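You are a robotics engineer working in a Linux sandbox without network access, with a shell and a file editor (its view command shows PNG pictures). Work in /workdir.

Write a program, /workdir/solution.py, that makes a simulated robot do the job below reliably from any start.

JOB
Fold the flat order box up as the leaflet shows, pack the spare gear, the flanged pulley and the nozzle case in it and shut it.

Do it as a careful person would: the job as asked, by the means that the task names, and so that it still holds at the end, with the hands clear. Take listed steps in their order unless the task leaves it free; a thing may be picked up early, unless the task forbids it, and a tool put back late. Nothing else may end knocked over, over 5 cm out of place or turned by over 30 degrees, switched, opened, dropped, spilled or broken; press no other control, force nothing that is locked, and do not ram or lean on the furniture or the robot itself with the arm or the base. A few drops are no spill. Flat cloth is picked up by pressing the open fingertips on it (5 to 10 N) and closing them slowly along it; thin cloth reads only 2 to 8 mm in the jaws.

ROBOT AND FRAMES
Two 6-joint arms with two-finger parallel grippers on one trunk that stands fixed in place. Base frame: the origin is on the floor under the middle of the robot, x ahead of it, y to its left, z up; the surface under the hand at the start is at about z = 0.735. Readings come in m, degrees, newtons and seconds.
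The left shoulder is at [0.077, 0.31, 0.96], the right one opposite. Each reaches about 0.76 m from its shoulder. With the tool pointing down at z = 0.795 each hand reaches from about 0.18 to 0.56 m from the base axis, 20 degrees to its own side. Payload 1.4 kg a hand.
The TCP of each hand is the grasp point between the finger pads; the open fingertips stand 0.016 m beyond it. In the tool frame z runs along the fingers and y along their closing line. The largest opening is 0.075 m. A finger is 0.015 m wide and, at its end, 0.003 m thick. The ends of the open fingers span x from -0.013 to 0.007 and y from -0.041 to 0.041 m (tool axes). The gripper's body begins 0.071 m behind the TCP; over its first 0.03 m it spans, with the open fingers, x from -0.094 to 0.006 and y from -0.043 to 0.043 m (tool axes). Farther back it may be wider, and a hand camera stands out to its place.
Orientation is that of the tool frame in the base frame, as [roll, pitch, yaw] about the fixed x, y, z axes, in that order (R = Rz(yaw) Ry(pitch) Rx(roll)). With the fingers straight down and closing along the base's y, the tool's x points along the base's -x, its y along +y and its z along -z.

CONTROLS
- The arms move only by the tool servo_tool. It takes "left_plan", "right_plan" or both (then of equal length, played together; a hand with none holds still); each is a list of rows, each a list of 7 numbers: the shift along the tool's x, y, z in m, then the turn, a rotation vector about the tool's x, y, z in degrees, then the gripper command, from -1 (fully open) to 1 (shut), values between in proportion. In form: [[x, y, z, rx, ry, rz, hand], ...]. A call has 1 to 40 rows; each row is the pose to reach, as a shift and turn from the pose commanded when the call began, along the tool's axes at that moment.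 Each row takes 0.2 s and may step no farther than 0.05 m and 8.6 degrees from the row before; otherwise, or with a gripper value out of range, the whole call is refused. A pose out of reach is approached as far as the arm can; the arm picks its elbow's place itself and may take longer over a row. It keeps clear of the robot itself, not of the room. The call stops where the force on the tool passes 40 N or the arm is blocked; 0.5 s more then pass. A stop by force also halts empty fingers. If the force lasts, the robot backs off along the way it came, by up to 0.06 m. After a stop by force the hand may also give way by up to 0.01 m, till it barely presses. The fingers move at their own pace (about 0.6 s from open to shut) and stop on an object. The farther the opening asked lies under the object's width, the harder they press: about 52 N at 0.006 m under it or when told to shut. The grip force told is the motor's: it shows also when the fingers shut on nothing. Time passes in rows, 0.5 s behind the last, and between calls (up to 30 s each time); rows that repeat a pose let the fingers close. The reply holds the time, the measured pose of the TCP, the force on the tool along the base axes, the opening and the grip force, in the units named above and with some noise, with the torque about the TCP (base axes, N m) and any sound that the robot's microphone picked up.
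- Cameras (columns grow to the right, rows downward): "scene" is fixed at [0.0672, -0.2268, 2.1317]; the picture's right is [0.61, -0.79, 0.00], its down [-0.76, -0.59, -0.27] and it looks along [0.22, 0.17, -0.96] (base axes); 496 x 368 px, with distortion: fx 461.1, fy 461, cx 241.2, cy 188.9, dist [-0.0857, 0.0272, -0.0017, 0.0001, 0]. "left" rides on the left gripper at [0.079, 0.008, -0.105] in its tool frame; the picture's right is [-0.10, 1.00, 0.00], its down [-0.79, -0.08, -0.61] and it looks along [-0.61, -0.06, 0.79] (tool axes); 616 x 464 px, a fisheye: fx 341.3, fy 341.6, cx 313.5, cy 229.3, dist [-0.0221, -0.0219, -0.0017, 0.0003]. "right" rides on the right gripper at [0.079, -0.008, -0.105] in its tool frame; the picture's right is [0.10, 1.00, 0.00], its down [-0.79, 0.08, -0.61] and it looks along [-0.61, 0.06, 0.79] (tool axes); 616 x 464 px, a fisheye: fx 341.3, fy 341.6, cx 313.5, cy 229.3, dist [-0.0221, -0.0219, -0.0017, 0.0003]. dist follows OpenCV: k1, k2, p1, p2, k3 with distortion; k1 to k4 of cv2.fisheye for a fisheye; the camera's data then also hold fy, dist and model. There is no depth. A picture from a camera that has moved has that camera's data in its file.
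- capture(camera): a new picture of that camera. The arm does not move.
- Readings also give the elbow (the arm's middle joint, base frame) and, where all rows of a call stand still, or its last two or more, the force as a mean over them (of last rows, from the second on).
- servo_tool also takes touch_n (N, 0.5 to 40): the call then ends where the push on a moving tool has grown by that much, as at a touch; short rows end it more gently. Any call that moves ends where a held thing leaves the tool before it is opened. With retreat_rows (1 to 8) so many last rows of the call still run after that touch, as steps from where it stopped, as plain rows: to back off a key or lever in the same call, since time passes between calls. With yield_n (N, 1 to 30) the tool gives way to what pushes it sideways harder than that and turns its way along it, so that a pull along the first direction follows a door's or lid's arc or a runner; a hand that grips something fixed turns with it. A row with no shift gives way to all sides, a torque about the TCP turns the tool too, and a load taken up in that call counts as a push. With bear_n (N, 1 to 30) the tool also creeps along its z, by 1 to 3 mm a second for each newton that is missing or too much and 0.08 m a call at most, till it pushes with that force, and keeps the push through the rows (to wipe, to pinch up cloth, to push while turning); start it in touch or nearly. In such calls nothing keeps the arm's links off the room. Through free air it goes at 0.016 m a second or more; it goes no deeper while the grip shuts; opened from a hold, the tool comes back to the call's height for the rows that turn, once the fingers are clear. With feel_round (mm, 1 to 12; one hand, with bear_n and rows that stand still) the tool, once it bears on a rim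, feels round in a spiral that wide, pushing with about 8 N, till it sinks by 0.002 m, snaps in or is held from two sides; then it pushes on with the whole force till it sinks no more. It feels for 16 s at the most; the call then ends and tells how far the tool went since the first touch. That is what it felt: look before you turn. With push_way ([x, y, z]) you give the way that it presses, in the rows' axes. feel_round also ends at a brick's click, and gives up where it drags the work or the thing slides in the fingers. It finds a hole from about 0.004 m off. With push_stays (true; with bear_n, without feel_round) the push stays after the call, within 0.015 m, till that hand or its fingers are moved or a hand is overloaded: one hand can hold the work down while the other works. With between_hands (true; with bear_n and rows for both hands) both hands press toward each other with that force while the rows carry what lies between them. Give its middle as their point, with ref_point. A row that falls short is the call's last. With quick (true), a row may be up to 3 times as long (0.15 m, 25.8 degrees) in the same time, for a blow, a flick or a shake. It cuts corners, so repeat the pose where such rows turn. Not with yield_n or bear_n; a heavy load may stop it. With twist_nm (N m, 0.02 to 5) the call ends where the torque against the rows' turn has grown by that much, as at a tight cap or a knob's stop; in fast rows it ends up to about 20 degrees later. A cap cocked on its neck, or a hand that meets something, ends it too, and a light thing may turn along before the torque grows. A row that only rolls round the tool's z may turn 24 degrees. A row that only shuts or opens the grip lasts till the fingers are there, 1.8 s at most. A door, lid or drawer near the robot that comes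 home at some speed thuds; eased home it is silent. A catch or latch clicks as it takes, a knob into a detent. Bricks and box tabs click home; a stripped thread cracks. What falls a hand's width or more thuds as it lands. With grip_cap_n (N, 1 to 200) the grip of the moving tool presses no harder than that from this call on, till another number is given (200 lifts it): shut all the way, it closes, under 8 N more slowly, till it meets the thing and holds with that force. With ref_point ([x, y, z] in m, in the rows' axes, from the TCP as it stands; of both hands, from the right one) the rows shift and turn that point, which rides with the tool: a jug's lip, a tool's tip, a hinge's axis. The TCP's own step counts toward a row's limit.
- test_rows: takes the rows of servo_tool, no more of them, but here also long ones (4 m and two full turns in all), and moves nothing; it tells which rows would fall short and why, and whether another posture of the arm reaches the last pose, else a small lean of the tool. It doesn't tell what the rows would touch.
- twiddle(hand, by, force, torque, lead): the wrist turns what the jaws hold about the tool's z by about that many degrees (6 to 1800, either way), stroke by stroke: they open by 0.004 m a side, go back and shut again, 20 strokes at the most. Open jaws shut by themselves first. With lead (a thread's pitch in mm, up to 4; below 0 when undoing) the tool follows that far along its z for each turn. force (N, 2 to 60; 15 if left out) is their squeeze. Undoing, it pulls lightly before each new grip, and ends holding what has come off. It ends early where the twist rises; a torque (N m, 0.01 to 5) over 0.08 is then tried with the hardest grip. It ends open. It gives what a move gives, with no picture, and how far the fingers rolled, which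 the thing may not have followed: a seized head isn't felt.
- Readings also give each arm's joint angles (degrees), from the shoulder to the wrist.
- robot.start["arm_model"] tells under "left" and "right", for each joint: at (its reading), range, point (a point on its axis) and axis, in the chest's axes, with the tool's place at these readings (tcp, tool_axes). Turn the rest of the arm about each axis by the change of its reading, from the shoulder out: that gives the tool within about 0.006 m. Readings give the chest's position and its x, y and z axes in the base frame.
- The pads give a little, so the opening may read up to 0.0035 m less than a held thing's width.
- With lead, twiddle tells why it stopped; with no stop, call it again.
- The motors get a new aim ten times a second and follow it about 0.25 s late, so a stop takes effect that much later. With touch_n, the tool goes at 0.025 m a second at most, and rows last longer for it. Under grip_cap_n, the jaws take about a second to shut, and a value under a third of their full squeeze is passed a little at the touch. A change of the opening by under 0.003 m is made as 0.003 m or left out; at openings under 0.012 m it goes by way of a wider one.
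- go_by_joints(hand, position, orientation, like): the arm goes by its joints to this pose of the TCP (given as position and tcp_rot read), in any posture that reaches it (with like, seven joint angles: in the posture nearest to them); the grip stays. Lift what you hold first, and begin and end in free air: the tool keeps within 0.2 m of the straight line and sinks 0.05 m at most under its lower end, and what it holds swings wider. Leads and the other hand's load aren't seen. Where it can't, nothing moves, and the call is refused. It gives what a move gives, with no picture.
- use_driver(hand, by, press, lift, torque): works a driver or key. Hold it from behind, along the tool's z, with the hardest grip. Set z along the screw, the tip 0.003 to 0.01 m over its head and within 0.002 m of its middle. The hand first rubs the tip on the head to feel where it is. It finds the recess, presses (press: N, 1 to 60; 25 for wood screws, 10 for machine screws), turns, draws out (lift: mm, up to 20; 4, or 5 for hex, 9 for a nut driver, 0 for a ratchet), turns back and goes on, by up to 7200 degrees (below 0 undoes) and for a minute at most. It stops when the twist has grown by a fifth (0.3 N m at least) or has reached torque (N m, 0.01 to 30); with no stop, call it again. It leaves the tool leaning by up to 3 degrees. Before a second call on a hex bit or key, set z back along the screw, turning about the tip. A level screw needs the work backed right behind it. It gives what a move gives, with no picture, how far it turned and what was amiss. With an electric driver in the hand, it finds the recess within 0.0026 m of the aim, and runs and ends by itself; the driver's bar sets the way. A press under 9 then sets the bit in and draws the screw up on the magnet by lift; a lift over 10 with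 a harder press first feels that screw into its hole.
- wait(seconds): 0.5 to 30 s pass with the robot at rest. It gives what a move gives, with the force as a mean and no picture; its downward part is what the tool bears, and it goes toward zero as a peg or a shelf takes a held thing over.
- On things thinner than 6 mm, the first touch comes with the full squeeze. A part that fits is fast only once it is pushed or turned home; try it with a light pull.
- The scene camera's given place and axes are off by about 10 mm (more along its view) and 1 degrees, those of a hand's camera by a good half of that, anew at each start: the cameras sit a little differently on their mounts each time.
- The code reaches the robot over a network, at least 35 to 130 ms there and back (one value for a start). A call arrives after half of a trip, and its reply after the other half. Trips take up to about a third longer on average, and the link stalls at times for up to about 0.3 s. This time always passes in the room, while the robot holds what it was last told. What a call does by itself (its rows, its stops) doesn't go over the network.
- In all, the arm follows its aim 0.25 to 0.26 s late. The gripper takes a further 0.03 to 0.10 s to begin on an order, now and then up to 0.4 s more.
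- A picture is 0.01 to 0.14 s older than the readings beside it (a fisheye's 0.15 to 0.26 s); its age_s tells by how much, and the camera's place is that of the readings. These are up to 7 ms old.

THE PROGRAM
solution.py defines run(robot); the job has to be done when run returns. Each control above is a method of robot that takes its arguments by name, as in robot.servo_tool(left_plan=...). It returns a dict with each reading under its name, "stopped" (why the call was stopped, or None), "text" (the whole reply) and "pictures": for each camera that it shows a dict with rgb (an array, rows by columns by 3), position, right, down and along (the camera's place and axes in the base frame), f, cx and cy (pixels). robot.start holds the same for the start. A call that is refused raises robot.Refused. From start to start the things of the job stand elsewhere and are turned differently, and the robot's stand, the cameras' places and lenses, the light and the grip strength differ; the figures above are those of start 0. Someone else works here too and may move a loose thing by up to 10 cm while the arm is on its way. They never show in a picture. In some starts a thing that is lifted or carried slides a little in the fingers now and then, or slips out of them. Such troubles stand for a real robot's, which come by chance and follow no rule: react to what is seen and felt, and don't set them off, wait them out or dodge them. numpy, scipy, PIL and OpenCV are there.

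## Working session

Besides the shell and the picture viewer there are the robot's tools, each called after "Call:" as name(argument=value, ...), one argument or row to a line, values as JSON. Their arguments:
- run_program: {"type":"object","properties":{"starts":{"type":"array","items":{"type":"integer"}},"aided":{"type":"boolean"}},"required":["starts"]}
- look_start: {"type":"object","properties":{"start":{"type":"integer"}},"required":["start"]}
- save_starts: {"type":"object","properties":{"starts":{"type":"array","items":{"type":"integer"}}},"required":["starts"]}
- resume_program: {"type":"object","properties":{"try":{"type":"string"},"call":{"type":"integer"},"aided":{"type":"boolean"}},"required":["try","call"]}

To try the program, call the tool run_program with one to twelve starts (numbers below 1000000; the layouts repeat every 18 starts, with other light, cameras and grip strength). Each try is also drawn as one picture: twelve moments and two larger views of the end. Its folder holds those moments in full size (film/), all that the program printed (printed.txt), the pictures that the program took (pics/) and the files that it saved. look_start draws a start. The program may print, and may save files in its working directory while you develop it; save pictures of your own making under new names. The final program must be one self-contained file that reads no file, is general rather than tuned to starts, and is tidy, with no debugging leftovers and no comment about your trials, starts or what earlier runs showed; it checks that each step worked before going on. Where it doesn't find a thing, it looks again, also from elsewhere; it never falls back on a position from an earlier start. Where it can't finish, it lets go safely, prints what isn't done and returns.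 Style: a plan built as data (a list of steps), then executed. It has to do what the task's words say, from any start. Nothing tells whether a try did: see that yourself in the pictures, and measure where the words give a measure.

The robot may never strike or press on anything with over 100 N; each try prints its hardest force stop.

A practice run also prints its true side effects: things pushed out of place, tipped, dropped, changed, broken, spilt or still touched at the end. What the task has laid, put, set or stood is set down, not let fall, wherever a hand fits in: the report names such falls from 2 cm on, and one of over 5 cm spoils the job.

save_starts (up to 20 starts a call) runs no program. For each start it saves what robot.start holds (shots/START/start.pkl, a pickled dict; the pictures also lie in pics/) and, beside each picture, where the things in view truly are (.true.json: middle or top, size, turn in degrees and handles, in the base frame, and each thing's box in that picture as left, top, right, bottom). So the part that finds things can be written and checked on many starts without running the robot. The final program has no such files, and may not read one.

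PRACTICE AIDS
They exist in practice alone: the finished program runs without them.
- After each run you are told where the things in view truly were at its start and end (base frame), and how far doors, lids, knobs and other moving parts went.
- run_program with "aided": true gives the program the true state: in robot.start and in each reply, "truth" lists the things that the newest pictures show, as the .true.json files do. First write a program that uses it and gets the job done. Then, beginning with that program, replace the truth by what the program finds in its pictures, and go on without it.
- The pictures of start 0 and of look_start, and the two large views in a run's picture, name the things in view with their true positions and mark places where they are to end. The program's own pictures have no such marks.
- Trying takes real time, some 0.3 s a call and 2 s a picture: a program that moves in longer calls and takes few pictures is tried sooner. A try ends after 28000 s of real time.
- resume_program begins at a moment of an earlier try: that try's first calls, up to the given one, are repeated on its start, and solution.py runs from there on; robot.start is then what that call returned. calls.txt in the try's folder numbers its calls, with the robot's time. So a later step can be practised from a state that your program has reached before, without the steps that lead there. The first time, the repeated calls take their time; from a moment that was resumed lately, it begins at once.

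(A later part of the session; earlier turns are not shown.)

```bash
cd /workdir; cat src/3_see.py
```

```text
# ---------------------------------------------------------------- what is known

ARM = {'left': slice(0, len(ERROR_MEAN)), 'right': slice(len(ERROR_MEAN), 2 * len(ERROR_MEAN))}
BOX = slice(2 * len(ERROR_MEAN), 2 * len(ERROR_MEAN) + 3 + len(CREASES))
PLACE = BOX.start + np.arange(3)
ANGLE = {name: BOX.start + 3 + index for index, name in enumerate(CREASES)}


class Belief:
    """The errors of both arms and the state of the box, with their covariance."""

    def __init__(self):
        self.mean = np.r_[ERROR_MEAN, ERROR_MEAN, np.zeros(3 + len(CREASES))]
        self.cov = np.diag(np.r_[ERROR_SPREAD, ERROR_SPREAD, np.full(3 + len(CREASES), 0.2)] ** 2)

    def reset(self, index, mean, spread):
        """Forget what is known of some values."""
        index = np.arange(len(self.mean))[index]
        self.cov[index], self.cov[:, index] = 0, 0
        self.mean[index], self.cov[index, index] = mean, np.square(spread)

    def but(self, index, mean, spread):
        other = Belief()
        other.mean, other.cov = self.mean.copy(), self.cov.copy()
        other.reset(index, mean, spread)
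        return other

    def loosen(self, index, spread):
        self.cov[index, index] += np.square(spread)

    def spread(self, index):
        return np.sqrt(np.diag(self.cov)[index])

    def root(self):
        values, vectors = np.linalg.eigh(self.cov)
        return vectors * np.sqrt(np.maximum(values, 1e-12))

    def fused(self, slopes, misses):
        """The belief after measurements of unit noise, given by their slopes and by how far the mean misses them."""
        root, after = self.root(), Belief()
        scaled = slopes @ root
        inner = np.linalg.inv(np.eye(len(root)) + scaled.T @ scaled)
        after.mean = self.mean + root @ inner @ scaled.T @ misses
        after.cov = root @ inner @ root.T
        return after


# ---------------------------------------------------------------- the box's edges

CUT, CREASE, SLOT = range(3)
SLOTS = [((34, -69), (68, -69)), ((-68, -69), (-34, -69))]


def box_edges():
    """Short pieces of the card's lines: their kind, panel, middle and half length, on the flat blank."""
    def pieces(a, b):
        count = round(np.hypot(*np.subtract(b, a)) / 12)
        half = np.r_[np.subtract(b, a), 0] / max(1, 2 * count)
        return [(np.r_[a, CARD / 2] + half * (2 * k + 1), half) for k in range(count)]

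    def on_crease(point, name):
        _, origin, way, outline = PANELS[name]
        ends = [corner @ np.flip(way) for corner in np.array(outline) if abs((corner - origin) @ way) < 0.2]
        return abs((point[:2] - origin) @ way) < 0.2 and min(ends) < point[:2] @ np.flip(way) < max(ends)

    rows = [(SLOT, 0, *piece) for slot in SLOTS for piece in pieces(*slot)]
    for index, (name, (parent, _, _, outline)) in enumerate(PANELS.items()):
        for a, b in zip(outline, outline[1:] + outline[:1]):
            for middle, half in pieces(a, b):
                if not any(PANELS[child][0] == name and on_crease(middle, child) for child in CREASES):
                    rows.append((CREASE if parent and on_crease(middle, name) else CUT, index, middle, half))
    return [np.array(column) for column in zip(*rows)]


def lineage(name):
    return [name] + lineage(PANELS[name][0]) if name else []


EDGE_KIND, EDGE_PANEL, EDGE_MIDDLE, EDGE_HALF = box_edges()
PARENT = np.array([list(PANELS).index(parent or name) for name, (parent, *_) in PANELS.items()])
RIDES = np.array([[crease in lineage(name) for crease in CREASES] for name in PANELS])
SLABS = [np.unique(ConvexHull([(*corner, z) for corner in outline for z in (0, CARD)]).equations.round(6), axis=0)
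         for *_, outline in PANELS.values()]


def hidden(box, eye, points):
    """Which points lie behind a panel."""
    behind = np.zeros(len(points), bool)
    for name, planes in zip(PANELS, SLABS):
        near, far = (box.local(p, name) @ planes[:, :3].T + planes[:, 3] + 0.4 for p in (eye, points))
        cross = near / (near - far + 1e-9)
        enter = np.where(near > 0, np.where(far > 0, 2, cross), 0).max(1)
        behind |= enter < np.where((near <= 0) & (far > 0), cross, 1).min(1)
    return behind


def space_to(box, balls):
    """About how far balls stay from the card."""
    return min(((box.local(balls[:, :3], name) @ planes[:, :3].T + planes[:, 3]).max(1) * MM - balls[:, 3]).min()
               for name, planes in zip(PANELS, SLABS))


def screened(balls, eye, points):
    """Which points lie behind one of the balls."""
    sight, centres = points - eye, balls[:, :3] - eye
    part = np.clip(centres @ sight.T / (sight * sight).sum(1), 0, 1)
    return (np.linalg.norm(part[..., None] * sight - centres[:, None], axis=2) < balls[:, 3:]).any(0)


def visible_edges(box, eye):
    """The pieces of line that show from a point: middle, half length, panel, and whether each is a dark streak."""
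    rots, shifts = (np.array(part) for part in zip(*(box.frames[name] for name in PANELS)))
    middle = np.einsum('nij,nj->ni', rots[EDGE_PANEL], EDGE_MIDDLE) * MM + shifts[EDGE_PANEL]
    half = np.einsum('nij,nj->ni', rots[EDGE_PANEL], EDGE_HALF) * MM
    own = rots[EDGE_PANEL, :, 2]
    normal = unit(own + (EDGE_KIND == CREASE)[:, None] * rots[PARENT[EDGE_PANEL], :, 2] + 1e-9)
    cosine = np.maximum(0.5, (normal * own).sum(1, keepdims=True))
    streak = (EDGE_KIND != CUT) & (cosine[:, 0] > 0.98)
    upper, lower = middle + normal / cosine * CARD / 2 * MM, middle - normal * CARD / 2 * MM
    above, below = ~hidden(box, eye, upper), ~hidden(box, eye, lower) & ~streak
    sight = eye - middle
    apart = np.abs((unit(np.cross(half, sight)) * (upper - lower)).sum(1)) / np.linalg.norm(sight, axis=1)
    merged = above & below & (apart < 0.007)
    upper[merged] = middle[merged]
    index = np.r_[np.flatnonzero(above), np.flatnonzero(below & ~merged)]
    return np.r_[upper[above], lower[below & ~merged]], half[index], EDGE_PANEL[index], streak[index]


# ---------------------------------------------------------------- a hand camera's picture

FINGER = np.array([(x, y, -back) for back, *span, thick in ((0, -7, 5, 2.5), (28, -28, 7, 7), (63, -54, 9, 20),
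                                                            (79, -60, 10, 23)) for x in span for y in (0, thick)]) * MM
PALM = np.array(list(product((-94, 0), np.linspace(-47, 47, 5), (-80, -112)))) * MM
REACH = 48


@dataclass
class Lines:
    """Pieces of line in a picture, with the pixels to a mm, their shifts with the state, and how much each counts."""
    centre: np.ndarray
    along: np.ndarray
    across: np.ndarray
    streak: np.ndarray
    scale: np.ndarray
    slopes: np.ndarray
    weight: np.ndarray


class View:
    """A hand camera's picture, and how the box would show in it for a given state."""

    def __init__(self, picture, hand, other):
        self.picture, self.arm, self.errors = picture, hand.arm, ARM[hand.name]
        place, rot = lens_pose(picture)
        rot = rot @ self.arm.mount[1].T
        self.q = self.arm.solve(place - rot @ self.arm.mount[0], rot, hand.q)[0]
        self.load = self.arm.load(self.q, hand.force)
        self.twists = self.lens_twists(self.arm.errors)
        self.free, self.balls = self.free_pixels(hand.gap), other.arm.true_hull(other.q)
        levels = np.log(picture['rgb'].astype(np.float32) + 4)
        tint = levels[..., 0] - levels[..., 2]
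        smooth = cv2.GaussianBlur(tint, (0, 0), 1.5)
        usual = np.median(np.r_[smooth[self.free & (smooth > 0.25)], 0.6])
        brown = (smooth > 0.45 * usual) & (smooth < 1.7 * usual)
        self.layers = np.dstack([levels.mean(2), 0.7 * tint, self.free, brown]).astype(np.float32)

    def lens(self, errors):
        tip, rot = self.arm.true_pose(self.q, errors, self.load)
        place, axes = self.arm.true_mount(errors)
        return tip + rot @ place, rot @ axes

    def lens_twists(self, errors):
        """How the world seems to shift and turn with each of the arm's errors."""
        eye, axes = self.lens(errors)
        moved = [self.lens(errors + 0.01 * step) for step in np.eye(len(errors))]
        spins = np.radians([to_vector(rot @ axes.T) for _, rot in moved])
        return -100 * np.c_[[place - eye for place, _ in moved] - np.cross(spins, eye), spins]

    def pixels(self, state, points):
        eye, axes = self.lens(state[self.errors])
        return project(self.picture, (points - eye) @ axes)

    def free_pixels(self, gap):
        """Where neither the lens's rim nor the hand itself is in the way."""
        taken = np.uint8(cv2.blur(self.picture['rgb'].max(2), (5, 5)) < 7)
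        cv2.circle(taken, (taken.shape[1] // 2, taken.shape[0] // 2), taken.shape[1] // 2, 0, -1)
        place, axes = self.arm.true_mount()
        for part in PALM, FINGER + Y * gap / 2, (FINGER + Y * gap / 2) * [1, -1, 1]:
            cv2.fillConvexPoly(taken, cv2.convexHull(np.int32(project(self.picture, (part - place) @ axes))), 1)
        return cv2.dilate(taken, np.ones((9, 9))) == 0

    def sample(self, pixels):
        flat = pixels.reshape(len(pixels), -1, 2).astype(np.float32)
        return cv2.remap(self.layers, flat, None, cv2.INTER_LINEAR).reshape(*pixels.shape[:-1], -1)

    def lines(self, box, eye, axes):
        """The box's pieces of line that show from a camera pose."""
        found = visible_edges(box, eye)
        shown = self.sample(project(self.picture, (found[0] - eye) @ axes)[:, None])[:, 0, 2] > 0.9
        points, halves, panels, streaks = (part[shown & ~screened(self.balls, eye, found[0])] for part in found)
        centre = project(self.picture, (points - eye) @ axes)
        slope = np.stack([project(self.picture, (points + 1e-5 * axis - eye) @ axes) - centre for axis in np.eye(3)], 2)
        along = np.einsum('nij,nj->ni', slope, halves) * 1e5
        length = np.linalg.norm(along, axis=1, keepdims=True) + 1e-9
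        across, along = along[:, ::-1] * [1, -1] / length, along * np.clip(length, 4, 14) / length
        pull = np.einsum('ni,nij->nj', across, slope) * 1e5
        wrench = np.c_[pull, np.cross(points, pull)]
        slopes = np.zeros((len(points), BOX.stop))
        slopes[:, self.errors] = wrench @ self.twists.T
        slopes[:, BOX] = wrench @ box.twists().T * np.c_[np.ones((len(points), 3)), RIDES[panels]]
        apart = centre - centre[:, None]
        overlap = np.maximum(0, 1 - np.abs(np.einsum('nmi,ni->nm', apart, unit(along + 1e-9))) / np.clip(2 * length, 8, 28))
        crowd = (overlap * np.exp(-(np.einsum('nmi,ni->nm', apart, across) / 4) ** 2)).sum(1)
        return Lines(centre, along, across, streaks, np.linalg.norm(pull, axis=1) * MM, slopes,
                     np.minimum(1, length[:, 0] / 4) / crowd)

    def marks(self, lines):
        """Steps or dark streaks beside each piece of line: how far off they lie, and the odds that each is the line."""
        offsets = np.arange(-REACH, REACH + 1)
        strips = self.sample(lines.centre[:, None, None] + offsets[:, None, None] * lines.across[:, None, None]
                             + np.linspace(-1, 1, 11)[:, None] * lines.along[:, None, None])
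        light, tint, free, brown = np.moveaxis(strips.mean(2), 2, 0)
        steps = np.hypot(*(gaussian_filter1d(layer, 1, order=1) - gaussian_filter1d(layer, 4, order=1)
                           for layer in (light, tint))) * 3.3
        dips = np.array([gaussian_filter1d(light, width, order=2) * 3 * width ** 2 for width in (1.2, 2, 3.3)])
        dips = dips[np.digitize(lines.scale, (1.2, 2.2)), np.arange(len(light))]
        signal = np.where(lines.streak[:, None], dips, steps)
        fit = (minimum_filter1d(free, 5) > 0.95) & (maximum_filter1d(brown, 7) > 0.7)
        peaks = np.where(fit & (signal >= maximum_filter1d(signal, 3)), signal, 0)[:, 1:-1].clip(0)
        rows, best = np.arange(len(signal))[:, None], np.argsort(-peaks, axis=1)[:, :8]
        before, at, after = (signal[rows, best + shift] for shift in range(3))
        marks = offsets[best + 1] + 0.5 * (before - after) / np.minimum(before - 2 * at + after, -1e-9)
        height = peaks[rows, best]
        rivals = np.minimum(1, peaks[:, None] / (height[..., None] + 1e-9)) ** 3
        return marks, np.log(2 * REACH / (1 + rivals.sum(2)) * height ** 3 / (height ** 3 + 0.04 ** 3) + 1e-9)


MISS = 0.3


@dataclass
class Match:
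    """Lines that shift in proportion to a state of unit covariance, each belonging to one of its marks or to none."""
    slopes: np.ndarray
    marks: np.ndarray
    gains: np.ndarray
    noise: np.ndarray
    weight: np.ndarray

    def propose(self, order, slack, beam=30):
        """A likely state, found by taking the lines one by one and keeping the best few choices."""
        size = self.slopes.shape[1]
        means, covs, scores = np.zeros((1, size)), np.eye(size)[None], np.zeros(1)
        probes = self.slopes[order[:12]].T
        for line in order:
            lever = covs @ self.slopes[line]
            variance = (lever @ self.slopes[line] + self.noise[line] ** 2 + slack ** 2)[:, None]
            misses = self.marks[line] - (means @ self.slopes[line])[:, None]
            odds = self.gains[line] - 0.5 * (misses ** 2 / variance + np.log(2 * np.pi * variance))
            odds = scores[:, None] + self.weight[line] * np.c_[odds, np.full(len(means), np.log(MISS))]
            old, mark = np.divmod(np.argsort(-odds, axis=None)[:3 * beam], odds.shape[1])
            gain = lever[old] / variance[old] * (mark < misses.shape[1])[:, None]
            means = means[old] + gain * misses[old, mark % misses.shape[1], None]
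            cells = np.round(means @ probes / 4) @ np.sqrt(np.arange(probes.shape[1]) + 2.1)
            kept = np.sort(np.unique(cells, return_index=True)[1])[:beam]
            old = old[kept]
            means, covs, scores = means[kept], covs[old] - gain[kept, :, None] * lever[old, None], odds[old, mark[kept]]
        return means[0]

    def refine(self, state, slack):
        """The nearest best state: its score, itself, and each line's odds, weight and wanted shift."""
        for extra in slack, slack / 2, 0, 0:
            width = np.hypot(self.noise, extra)[:, None]
            odds = np.exp(self.gains - 0.5 * ((self.marks - (self.slopes @ state)[:, None]) / width) ** 2) / (2.5 * width)
            total = odds.sum(1) + MISS
            weight = np.sqrt(self.weight * odds.sum(1) / total / 3) / width[:, 0]
            shifts = (odds * self.marks).sum(1) / (odds.sum(1) + 1e-12)
            scaled = self.slopes * weight[:, None]
            state = np.linalg.solve(np.eye(len(state)) + scaled.T @ scaled, scaled.T @ (shifts * weight))
        return self.weight @ np.log(total) / 3 - state @ state / 2, state, total, weight, shifts


@dataclass
class Fit:
    """A belief after a picture, how well it explains the picture, and the share of its lines that were found."""
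    belief: Belief
    score: float = 0
    share: float = 0
    lines: float = 0


def fit_box(view, belief, guess):
    """Lay the box's lines on the picture, beginning near a guess."""
    state, chance = guess.mean, np.random.default_rng(0)
    for prior, slack, proposals in (guess, 3, 4), (guess, 1.5, 2), (belief, 1, 0), (belief, 0, 0):
        lines = view.lines(Box(state[BOX]), *view.lens(state[view.errors]))
        if len(lines.weight) < 5:
            return Fit(belief)
        root, shifts, (marks, gains) = prior.root(), lines.slopes @ (state - prior.mean), view.marks(lines)
        _, sizes, axes = np.linalg.svd(lines.slopes @ root, full_matrices=False)
        basis = root @ axes[sizes > min(0.5, 0.5 * sizes[0])].T
        match = Match(lines.slopes @ basis, marks + shifts[:, None], gains, np.hypot(0.8, 0.5 * lines.scale), lines.weight)
        starts = [np.linalg.lstsq(match.slopes, shifts, rcond=None)[0]] + [
            match.propose(np.argsort(chance.exponential(1 / lines.weight))[:60], slack / 2) for _ in range(proposals)]
        score, best, total, weight, shifts = max((match.refine(start, slack) for start in starts), key=lambda r: r[0])
        state = prior.mean + basis @ best
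    return Fit(belief.fused(lines.slopes * weight[:, None], shifts * weight), score,
               np.average(total > 1, weights=lines.weight), lines.weight.sum())


def best_fit(view, belief, earlier):
    """Fit the box as expected, shifted, as it was earlier, and with other angles of each crease that is in doubt."""
    doubts = [index for index in ANGLE.values() if belief.spread(index) > 3.5]
    expected, spread = belief.mean[doubts], np.maximum(6, belief.spread(doubts))

    def attempt(best, prior, guess, cost):
        fit = fit_box(view, prior, guess)
        return replace(fit, score=fit.score - cost) if fit.score - cost > best.score else best

    def bend(best, angles, narrow):
        return attempt(best, belief.but(doubts, angles, spread), belief.but(doubts, angles, np.where(narrow, 3.5, spread)),
                       1 + np.minimum(0.5 * ((angles - expected) / spread) ** 2, 4).sum())

    best = fit_box(view, belief, belief)
    for angles in between(expected, earlier[doubts], int(np.abs(earlier[doubts] - expected).max(initial=0) / 15)):
        best = bend(best, angles, False)
    for single, index in zip(np.eye(len(doubts), dtype=bool), doubts):
        for angle in range(-20, 121, 14) if belief.spread(index) > 7 else belief.mean[index] + np.array([-8, 8]):
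            best = bend(best, np.where(single, angle, best.belief.mean[doubts]), single)
    shifted = belief.but(doubts, best.belief.mean[doubts], spread)
    shifted.loosen(PLACE, [12, 12, 4])
    return attempt(best, shifted, shifted, 6)


def doubt_left(view, belief, way, creases):
    """How unsure the angles of some creases would stay after a look from a pose, a slanting view counting most."""
    place, axes = view.arm.true_mount()
    lines = view.lines(Box(belief.mean[BOX]), way.tip + way.rot @ place, way.rot @ axes)
    index = [ANGLE[name] for name in creases]
    slopes = lines.slopes / np.hypot(0.8, 0.5 * lines.scale)[:, None]
    slopes[:, index] /= np.hypot(1, np.linalg.norm(slopes[:, index], axis=1, keepdims=True) / 0.5)
    after = belief.fused(slopes * np.sqrt(lines.weight / 3)[:, None], np.zeros(len(slopes)))
    return np.log(after.spread(index) + 0.3).mean()


def line_maps(view):
    """For each of twelve directions, how much more a line shows near a pixel than round about."""
    light, tint, free, brown = np.moveaxis(view.layers, 2, 0)
    usable = cv2.erode(free, np.ones((11, 11))) * cv2.dilate(brown, np.ones((7, 7)))
    y, x = np.mgrid[-10:11, -10:11]
    maps = []
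    for cos, sin in polar(np.arange(0, 180, 15)).T:
        along, across = x * cos + y * sin, y * cos - x * sin
        bell = np.exp(-0.5 * ((along / 4) ** 2 + (across / 1.4) ** 2))
        step, dip = bell * across, bell * (across ** 2 - np.average(across ** 2, weights=bell))
        step, dip = step * 2 / np.abs(step).sum(), dip * 2 / np.abs(dip).sum()
        signal = np.maximum(np.hypot(cv2.filter2D(light, -1, step), cv2.filter2D(tint, -1, step)),
                            1.5 * cv2.filter2D(light, -1, dip))
        near = cv2.GaussianBlur(cv2.dilate(usable * signal / (signal + 0.04), np.ones((7, 7))), (0, 0), 2)
        maps.append(np.pad((near - cv2.GaussianBlur(near, (0, 0), 14))[1:-1, 1:-1] * usable[1:-1, 1:-1], 1))
    return np.array(maps)


def search_box(view, belief, swing):
    """Look for the box far round its believed place, and turned by up to swing degrees."""
    maps, (eye, axes) = line_maps(view), view.lens(belief.mean[view.errors])
    steps, yaws = np.arange(-133, 134, 7), np.arange(-swing, swing, 3.5)
    shifts = np.float32(np.array(list(product(steps, steps, [0]))) * MM @ axes)[:, None]
    scores = []
    for yaw in yaws:
        middles, halves = visible_edges(Box(belief.mean[BOX] + yaw * np.eye(BOX.stop - BOX.start)[2]), eye)[:2]
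        a, b = (project(view.picture, np.float32((ends[::2] - eye) @ axes) + shifts)
                for ends in (middles - halves, middles + halves))
        column, row = np.clip((a + b + 1) / 2, 0, np.array(maps.shape[:0:-1]) - 1).astype(int).T
        scores.append(maps[np.round(heading((b - a).T) / 15).astype(int) % 12, row, column].sum(0))
    scores = np.reshape(scores, (len(yaws), len(steps), len(steps)))
    peaks = np.where(scores == maximum_filter(scores, 5), scores, -np.inf)
    fits = []
    for k, i, j in zip(*np.unravel_index(np.argsort(-peaks, axis=None)[:6], peaks.shape)):
        place = belief.mean[PLACE] + [steps[i], steps[j], yaws[k]]
        fits.append(fit_box(view, belief.but(PLACE, place, [60, 60, 30]), belief.but(PLACE, place, [8, 8, 3])))
    return max(fits, key=lambda fit: fit.score)


def see_fingertips(view, belief, gap):
    """The belief after measuring where the open fingertips show in their own camera; None if they are not clear."""
    def corners(errors):
        place, axes = view.arm.true_mount(errors)
        return project(view.picture, (np.array([[0.0045, s * (gap / 2 + 0.002), 0] for s in (1, -1)]) - place) @ axes)

    errors, found = belief.mean[view.errors], []
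    for column, row in corners(errors).round().astype(int):
        window = view.layers[row - 35:row + 45, column - 40:column + 40]
        tint = cv2.resize(cv2.GaussianBlur(window[..., 1], (0, 0), 0.6), None, fx=4, fy=4, interpolation=cv2.INTER_CUBIC)
        labels = cv2.connectedComponents(np.uint8(tint < np.percentile(tint, (3, 60)).mean()))[1]
        rows, columns = np.nonzero(labels == np.bincount(labels[-1], minlength=2)[1:].argmax() + 1)
        if not 24 < rows.min(initial=999) < 260 or window[:rows.min() // 4, :, 3].mean() < 0.97:
            return None
        if np.ptp(columns[rows < rows.min() + 40]) > 80 or np.ptp(columns[rows < rows.min() + 16]) < 8:
            return None
        found.append([columns[rows < rows.min() + 8].mean() / 4 + column - 40.4, rows.min() / 4 + row - 35.25])
    for _ in range(2):
        slopes = np.zeros((4, len(belief.mean)))
        slopes[:, view.errors] = np.array([(corners(errors + 0.01 * step) - corners(errors)).ravel() * 100
                                           for step in np.eye(len(errors))]).T
        misses = (found - corners(errors)).ravel() + slopes[:, view.errors] @ (errors - belief.mean[view.errors])
        after = belief.fused(slopes, misses)
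        errors = after.mean[view.errors]
    surprise = np.sum(np.linalg.solve(belief.root(), after.mean - belief.mean) ** 2)
    return after if surprise + np.sum((found - corners(errors)) ** 2) < 22 else None


# ---------------------------------------------------------------- the parts

@dataclass
class Part:
    """A part's sides and area, the heights between which it is coloured, and a gauge that is over 1 for its colour."""
    length: float
    width: float
    area: float
    heights: tuple
    colour: object


@dataclass
class Sighting:
    """The point under the middle of a part, and the heading of its longer side."""
    foot: np.ndarray
    yaw: float


PARTS = {
    'spare gear': Part(0.043, 0.043, 14.5e-4, (0, 0.016), lambda red, blue: (red > 1.02) * (blue - 1) / 0.4),
    'flanged pulley': Part(0.044, 0.044, 15.2e-4, (0, 0.017), lambda red, blue: (blue > 0.78) * (1 - red) / 0.33),
    'nozzle case': Part(0.06, 0.038, 22.5e-4, (0.009, 0.017),
                        lambda red, blue: (blue < 1.02) * (red - 1 - 1.3 * (1 - blue)) / 0.3),
}
BOARD = 0.011


def outlines(strength):
    """Rims of patches that hold a strong colour, drawn at several levels, as glare may pale a part's top."""
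    for level in 1, 0.7, 0.5, 0.35:
        mask = cv2.morphologyEx(np.uint8(strength > level), cv2.MORPH_OPEN, np.ones((3, 3)))
        mask = cv2.morphologyEx(mask, cv2.MORPH_CLOSE, np.ones((7, 7)))
        for rim in cv2.findContours(mask, cv2.RETR_EXTERNAL, cv2.CHAIN_APPROX_NONE)[0]:
            inside = cv2.fillPoly(np.zeros_like(mask), [rim], 1) > 0 if len(rim) > 24 else None
            if inside is not None and np.mean(strength[inside] > 1) > 0.15:
                yield rim[:, 0]


def see_part(view, part):
    """Where a part lies on the table, the board or the box's floor, if the picture shows it."""
    red, green, blue = np.moveaxis(cv2.GaussianBlur(view.picture['rgb'].astype(np.float32), (0, 0), 1) + 4, 2, 0)
    (eye, axes), found = view.lens(view.arm.errors), [(1.2, None)]
    for rim in outlines(part.colour(red / green, blue / green) * view.free):
        rays = sight_lines(view.picture, rim) @ axes.T
        free, brown = view.sample((rim + 0.5 * (rim - rim.mean(0)))[:, None])[:, 0, 2:].T
        base = TABLE + (CARD * MM / 2 if free @ brown > 0.7 * free.sum() else BOARD)
        if rays[:, 2].max() < -0.3:
            slant = rays[:, :2] / -rays[:, 2:]
            points = np.float32(eye[:2] + slant * (eye[2] - base - np.mean(part.heights)))
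            centre, sides, angle = cv2.minAreaRect(points)
            area = part.area + np.ptp(part.heights) * np.linalg.norm(slant.mean(0)) * np.sqrt(part.length * part.width)
            ratio = (cv2.contourArea(cv2.convexHull(points)) + 1e-9) / area
            if 0.27 < centre[0] < 0.68 and abs(centre[1]) < 0.6:
                found.append((max(-np.log(ratio), 1.5 * np.log(ratio)),
                              Sighting(np.r_[centre, base], angle + 90 * (sides[1] > sides[0]))))
    return min(found, key=lambda pair: pair[0])[1]
```

```bash
cd /workdir; sed -n 1,330p src/4_steps.py
```

```text
# ---------------------------------------------------------------- poses on the box

SLACK = [0, 0, 0]


def sole(rot):
    """How far the lowest corner of the shut fingertips lies under the point between them."""
    return -min((rot @ [x, y, 0])[2] for x in (-0.007, 0.005) for y in (-0.0025, 0.0025))


def touch_pose(box, spot, bearing, tilt, roll=0):
    """Fingertips set down on a spot (x, y, z in the box's frame)."""
    rot = attitude(box.yaw + bearing, tilt, roll)
    return Way(box.at(spot) + Z * sole(rot), rot)


def pinch_pose(box, panel, angle, along, out, lean, flip):
    """Fingers on both faces of a panel, pointing at its crease."""
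    hinge, flat, normal, axis = box.hinge(panel, along)
    outward, normal = turn(axis, angle) @ flat, turn(axis, angle) @ normal
    return Way(hinge + outward * out * MM, frame(normal * flip, turn(normal, lean) @ -outward))


def front_pose(box, point, tilt, gap, lean, force=(0, 0), moment=0):
    """Fingers astride the front wall, the inner one at a point (mm inward of the front crease, and up)."""
    across, pointing = box.way(turn(X, tilt) @ Y), box.way(turn(X, tilt) @ -Z)
    tip = box.at([0, point[0] + PANELS['front'][1][1], point[1]]) - across * gap * MM / 2
    return Way(tip, frame(-across, turn(across, lean) @ pointing), gap * MM, box.way(np.r_[0, force]),
               box.way(-X) * moment, pace=0.006)


def tipped(box, way, angle):
    """A pose that rides with the tray as it is tipped over its front edge."""
    tilt, edge = turn(box.way(X), angle), box.at([0, -78, 0])
    return way.but(tip=edge + tilt @ (way.tip - edge), rot=tilt @ way.rot)


def wall_pose(box, press=0):
    """Fingers pinching the finished front wall."""
    return front_pose(box, (8.5, 22), 0, 10, 30).but(width=None, force=-press * Z, pace=0.02)


def flap_pose(box, angles, along, lean, flip):
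    back, lid, flap = angles
    return pinch_pose(box.bent({'back': back, 'lid': lid}), 'flap', flap, along, 20, lean, flip)


# ---------------------------------------------------------------- holding and moving the box

def steady(job, hand, spot, bearing, tilt, roll=0, press=9):
    """Hold the box down with shut fingertips."""
    if job.holds.get(hand) == spot:
        return
    job.release(hand)

    def pose():
        return touch_pose(job.box, spot, bearing, tilt, roll).but(width=0)

    job.near(hand, pose().up(0.015))
    job.move(hand, pose().but(pace=0.004), Way(force=-press * Z))
    job.holds[hand] = spot


def take_wall(job):
    """Hold the tray by its front wall with the left hand."""
    hand = job.left
    if job.holds.get(hand) != 'wall':
        job.release(hand)
        job.near(hand, wall_pose(job.box).back(0.045).but(width=0.04), height=TABLE + 0.085)
        job.move(hand, wall_pose(job.box).but(pace=0.01), Way(width=0, rows=4))
        job.holds[hand] = 'wall'
    if not 0.006 < hand.gap < 0.016:
        raise Trouble('the left hand does not hold the front wall')


def carry_tray(job, place):
    job.park(job.right)
    take_wall(job)
    box = job.box
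    job.move(job.left, *[wall_pose(box.toward(place, part), 0.5).but(spin=5) for part in np.linspace(0, 1, 6)],
             wall_pose(box.toward(place), 8))
    job.expect(place=place, shift=5)


def carry_blank(job, place):
    """Pinch the raised right side and take the card to a place by it."""
    hand, panel = job.right, 'right side'
    job.park(job.left)
    job.release(hand)
    start = job.box.angle[panel]
    slope = max(start, min(start + 22, 80))

    def pose(box, angle, along, lean, flip):
        return pinch_pose(box, panel, angle, along, 26, lean, flip).but(spin=4)

    def entry(along, lean, flip):
        way, under = pose(job.box, slope, along, lean, flip), 48 * polar(slope - job.box.angle[panel])[1] - 7
        return way.but(tip=way.tip - way.rot[:, 1] * flip * max(0, under) * MM, width=0.03, pace=0.008)

    last, *option = job.choose(
        hand, product((min(slope, start + 10), max(slope, 80)), (-40, 0, 40), range(-30, 31, 15), (1, -1)),
        lambda last, *o: [entry(*o).back(0.04)] + [pose(job.box.toward(place, part), slope + (last - slope) * part, *o)
                                                   for part in (0, 0.5, 1)],
        cost=lambda last, along, lean, flip: 0.2 * last + 0.1 * abs(along) + 0.1 * abs(lean), enough=15)
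    job.near(hand, entry(*option).back(0.04), within=0.03)
    box = job.box
    job.move(hand, entry(*option).back(0.03), settle=1)
    job.move(hand, entry(*option), Way(width=0.008, rows=2), pose(box, slope, *option).but(width=0, rows=2), Way(rows=2))
    job.holds[hand] = 'side'
    if hand.gap < 0.0015:
        raise Trouble('the right side is not in the fingers')
    job.move(hand, *[pose(box.toward(place, part), slope + (last - slope) * part, *option).but(force=-Z)
                     for part in np.linspace(0, 1, 6)], Way(force=SLACK), settle=2)
    job.expect({panel: (last, 6)}, place, shift=5)


def slide_blank(job, place):
    """Press the fingertips on the floor and draw the flat card over the table."""
    hand = job.right
    job.park(job.left)
    job.release(hand)

    def pose(box, x, y, bearing, tilt):
        return touch_pose(box, (x, y, CARD), bearing, tilt).but(width=0.05)

    option = job.choose(hand, product((0, 40), (0, 30), range(0, 360, 30), (0, 15, 30)),
                        lambda *o: [pose(job.box.toward(place, part), *o) for part in (0, 1)],
                        cost=lambda x, y, bearing, tilt: 0.05 * (x + y) + 0.1 * tilt)
    job.near(hand, pose(job.box, *option).up(0.03), within=0.03)
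    start, end = pose(job.box, *option), pose(job.box.toward(place), *option)
    pull = unit(end.tip - start.tip) * 3.5
    job.move(hand, start.up(0.005).but(pace=0.01), start.but(pace=0.003), Way(force=-9 * Z), Way(force=pull - 9 * Z),
             end.but(pace=0.01), Way(force=-9 * Z))
    job.move(hand, Way(force=SLACK), end.up(0.07))
    job.expect(place=place, shift=8)
    job.look(hand)


# ---------------------------------------------------------------- sides and ears

def rise(box, panel):
    return box.angle[panel] + (box.angle['inner'] if panel == 'top' else 0)


def prise(job, panel):
    """Start a panel off the table: one finger pins the card, the other grips the panel's edge, and the hand rocks."""
    hand, rock = job.right, 33
    length, spots, inset, press = (53.2, (-18, 18), 2.5, 22) if panel == 'top' else (48, (-45, 0, 45), 0, 19)
    job.park(job.left)
    job.release(hand)
    start = np.radians(max(0, rise(job.box, panel)))
    behind = 69 - length * np.cos(start)

    def pose(angle, span, along, lean, flip, push=0, share=0, draw=0):
        hinge, flat, normal, axis = job.box.hinge(panel, along)
        across, up = turn(axis, angle) @ flat, turn(axis, angle) @ normal
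        pin = hinge + (normal * CARD / 2 - flat * (behind - inset)) * MM
        return Way(pin + across * span / 2, frame(across * flip, turn(across, lean) @ -up),
                   force=-push * Z - draw * flat, moment=np.cross(across * span * (share - 0.5), -push * Z))

    def span_at(angle):
        slope = np.arctan2(length * np.sin(start), behind + length * np.cos(start))
        sight = slope + np.radians(angle)
        return (behind * np.cos(sight) + np.sqrt(length ** 2 - (behind * np.sin(sight)) ** 2)) * np.cos(slope) * MM

    option = job.choose(hand, product(spots, (-15, -8, 0, 8, 15), (1, -1)),
                        lambda *o: [pose(angle, 0.07, *o) for angle in (0, rock)],
                        cost=lambda along, lean, flip: 0.4 * abs(lean), enough=25)
    job.near(hand, pose(-2.3, OPEN, *option).up(0.015 + length * MM * np.sin(start)).but(width=OPEN))
    down = pose(-2.3, OPEN, *option)
    job.move(hand, down.up(0.005).but(pace=0.006), settle=2)
    job.move(hand, down.but(pace=0.003), pose(-2.3, OPEN, *option, 5, 0.5), pose(-2.3, OPEN, *option, press, 0.4))
    job.move(hand, Way(width=0.05), pose(-2.3, 0.068, *option, press, 0.4).but(rows=3), grip_cap_n=10)
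    job.move(hand, pose(-2.3, 0.068, *option, press, 0.15).but(rows=4))
    lead = hand.gap - span_at(0) - 0.005
    job.move(hand, *[pose(angle, span_at(angle), *option, np.interp(angle, (11, rock), (press, 15)), draw=4)
                     .but(width=span_at(angle) + lead, spin=9) for angle in np.linspace(0, rock, 9)])
    job.move(hand, Way(width=OPEN, force=SLACK),
             Way(hand.tip + Z * 0.05 + job.box.hinge(panel)[1] * 0.005, pose(10, 0.07, *option).rot), grip_cap_n=200)
    job.expect({'top': (12, 6), 'inner': (2, 2)} if panel == 'top' else {panel: (20 + 0.6 * np.degrees(start), 12)})
    job.glance(hand, panel)


def fold_side(job, panel):
    """Push a side up and far over with the shut fingers, and press it there until the crease has set."""
    hand = job.right
    steady(job, job.left, (5, -105, CARD), 95, 48, -90, press=15)
    job.release(hand)

    def pose(angle, along, tilt, lean, flip, start, press=0, clear=0):
        hinge, flat, normal, axis = job.box.hinge(panel, along)
        tilt, out = tilt * np.clip((110 - angle) / 40, 0, 1), 39 if angle < 80 else 42
        outward, inner = turn(axis, angle) @ flat, turn(axis, angle) @ normal
        across, up = turn(axis, tilt) @ flat, turn(axis, tilt) @ normal
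        if angle >= 90 + tilt:
            lever, tip = out, outward * out - inner * (2.5 + 1.5 * polar(angle)[1])
        else:
            lever, tip = 48, outward * 48 - inner * 1.5 + across * 3.5 - up * (48 - out)
        push = turn(axis, max(angle + 90, min(150, angle + 125))) @ flat
        moment = 0.14 * np.clip((angle - start) / (15 + 0.6 * start), 0, 1)
        return Way(hinge + (tip + across * clear) * MM, frame(across * flip, turn(across, lean) @ -up), 0,
                   push * moment / (lever * MM * (push @ inner)) + press * (turn(axis, 258) @ flat), pace=0.008)

    start = job.box.angle[panel]
    option = job.choose(hand, product((-20, 0, 20), (-10, 0, 10), (-15, 0, 15), (1, -1)),
                        lambda *o: [pose(angle, *o, start, clear=8) for angle in (start, 90, 145)],
                        cost=lambda along, tilt, lean, flip: 0.2 * abs(tilt + 10) + 0.1 * abs(lean) + 0.05 * abs(along))
    job.near(hand, pose(start, *option, start, clear=10).up(0.03))
    start = job.box.angle[panel]
    job.move(hand, pose(start, *option, start, clear=8), settle=1)
    job.move(hand, *[pose(angle, *option, start) for angle in np.linspace(start, 138, 10)],
             pose(142, *option, start, press=7).but(rows=2))
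    before, downward = hand.pose()[0], turn(job.box.hinge(panel)[3], 145) @ Z
    for _ in range(10):
        job.move(hand, pose(150, *option, start, press=21).but(rows=3))
        if (hand.pose()[0] - before) @ downward > 0.005:
            break
    job.move(hand, *[pose(angle, *option, start).but(force=SLACK, pace=0.012) for angle in (138, 120, 100, 80)],
             pose(75, *option, start).up(0.06).but(force=SLACK, pace=0.02))
    side = panel.split()[0]
    job.expect({panel: (87, 8), side + ' front ear': (-14, 6), side + ' back ear': (-14, 6)})
    job.glance(hand, panel, side + ' front ear', side + ' back ear')


def fold_ear(job, panel, lean, flip, farthest, hold):
    """Pinch an ear from above and roll it round its crease."""
    hand, side = job.right, PANELS[panel][0]
    steady(job, job.left, *hold)
    job.release(hand)

    def pose(angle):
        box = job.box.bent({side: 91})
        axis = box.hinge(panel)[3]
        upward = np.sign(axis[2])
        way = pinch_pose(box, panel, angle, 6 * upward, 45, 0, flip)
        closing = way.rot[:, 1]
        return way.but(rot=frame(closing, turn(closing * flip, lean) @ (-axis * upward)), spin=8)

    def entry():
        start = max(-4, job.box.angle[panel])
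        return start, pose(start).but(width=min(OPEN, 0.036 + 0.002 * (start - job.box.angle[panel])), pace=0.01)

    job.near(hand, entry()[1].up(0.04))
    start, way = entry()
    job.move(hand, way.up(0.03), way, Way(width=0, rows=5))
    job.move(hand, *[pose(angle) for angle in np.linspace(start, farthest, 12)])
    job.move(hand, *[pose(angle) for angle in np.linspace(farthest, 96, 6)], Way(width=0.02, rows=3),
             pose(96).up(0.055))
    job.expect({panel: (84, 10)}, loosen={side: 2})
    job.glance(hand, panel, side)


# ---------------------------------------------------------------- the double front wall

FRONT_MOMENT, TOP_MOMENT = 0.19, 0.125


def strip_point(front, curl, out):
    """A point on the outside of the inner wall, seen along the creases, in mm from the front crease."""
    top = front + min(90, max(0.7 * curl, curl - 13))
    return ([0, CARD / 2] + 48 * polar(180 - front) + 7 * polar(180 - top) + out * polar(180 - front - curl)
            + CARD / 2 * polar(270 - front - curl))


def moment_of(lever, force):
    return (lever[1] * force[0] - lever[0] * force[1]) * MM


def pin_floor(job):
    job.release(job.left)
    steady(job, job.right, (0, 40, CARD), -102, 44, press=18)


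def curl_front(job):
    """Push the inner wall up by its edge, so that it stays standing."""
    hand = job.left
    pin_floor(job)

    def path():
        def edge(curl, depth, push, tilt=20, clear=0):
            point = strip_point(0, curl, 46.2) + depth * polar(tilt - 90) - [3.3 + clear, 0]
            return front_pose(job.box, point, tilt, 0, 12, (push, 0))

        start = rise(job.box, 'top')
        rising = [edge(start, 4.5, 0, clear=8), edge(start, 4.5, 1.5)]
        rising += [edge(*row) for row in ((22, 4.5, 4.5), (35, 5, 6), (50, 6, 6), (62, 8, 5.5, 14)) if row[0] > start]
        return rising + [front_pose(job.box, (y, z), 5, 0, 12, force) for y, z, force in (
            (-58, 36, (5, -1.5)), (-46, 34, (5, -1)), (-34, 32, (4.5, -1)), (-24, 30, (4, -1.5)),
            (-45, 32, (1.5, 0)), (-65, 32, (0, 0)), (-80, 32, (0, 0)))]

    job.near(hand, path()[0].up(0.025))
    ways = path()
    job.move(hand, ways[0].up(0.01), settle=2)
    job.move(hand, ways[0].but(pace=0.004), settle=1)
    job.move(hand, *ways[1:], Way(ways[-1].tip + Z * 0.06 - job.box.way(Y) * 0.02))
    job.expect({'top': (58, 12), 'inner': (2, 2), 'front': (0.5, 1.5)})
    job.glance(hand, 'top')


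def lift_front(job):
    """Pinch the standing inner wall and draw the front wall up by it."""
    hand = job.left
    pin_floor(job)

    def path():
        start, ways = rise(job.box, 'top'), []
        for front, slope, share in ((0, start, 0), (15, start + 12, 1), (30, 82, 1), (45, 89, 1), (60, 93, 1),
                                    (78, 95, 1), (55, 92, 0.4), (38, 90, 0)):
            point = strip_point(front, slope - front, 26) - CARD / 2 * polar(270 - slope)
            spring = TOP_MOMENT * (slope - front - start) / 67
            force = polar(90 - front) * (FRONT_MOMENT * share - spring) / 0.048
            ways.append(front_pose(job.box, point, 90 - slope, 0, 20, force,
                                   spring - moment_of(point - 48 * polar(180 - front), force)))
        return ways

    job.near(hand, path()[0].back(0.04).but(width=0.03))
    ways = path()
    job.move(hand, ways[0].but(width=0.03, pace=0.008), Way(width=0, rows=4))
    job.move(hand, *ways[1:])
    job.move(hand, Way(width=0.04, force=SLACK, rows=3), hand.way().up(0.06))
    job.expect({'front': (36, 10), 'top': (50, 10), 'inner': (2, 2)})
    job.glance(hand, 'front', 'top')


def follow(job, hand, ways, axes):
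    """Go through poses one by one, and make up along some axes for what the hand fell behind at the last."""
    bias = np.zeros(3)
    for way, along in zip(ways, axes):
```

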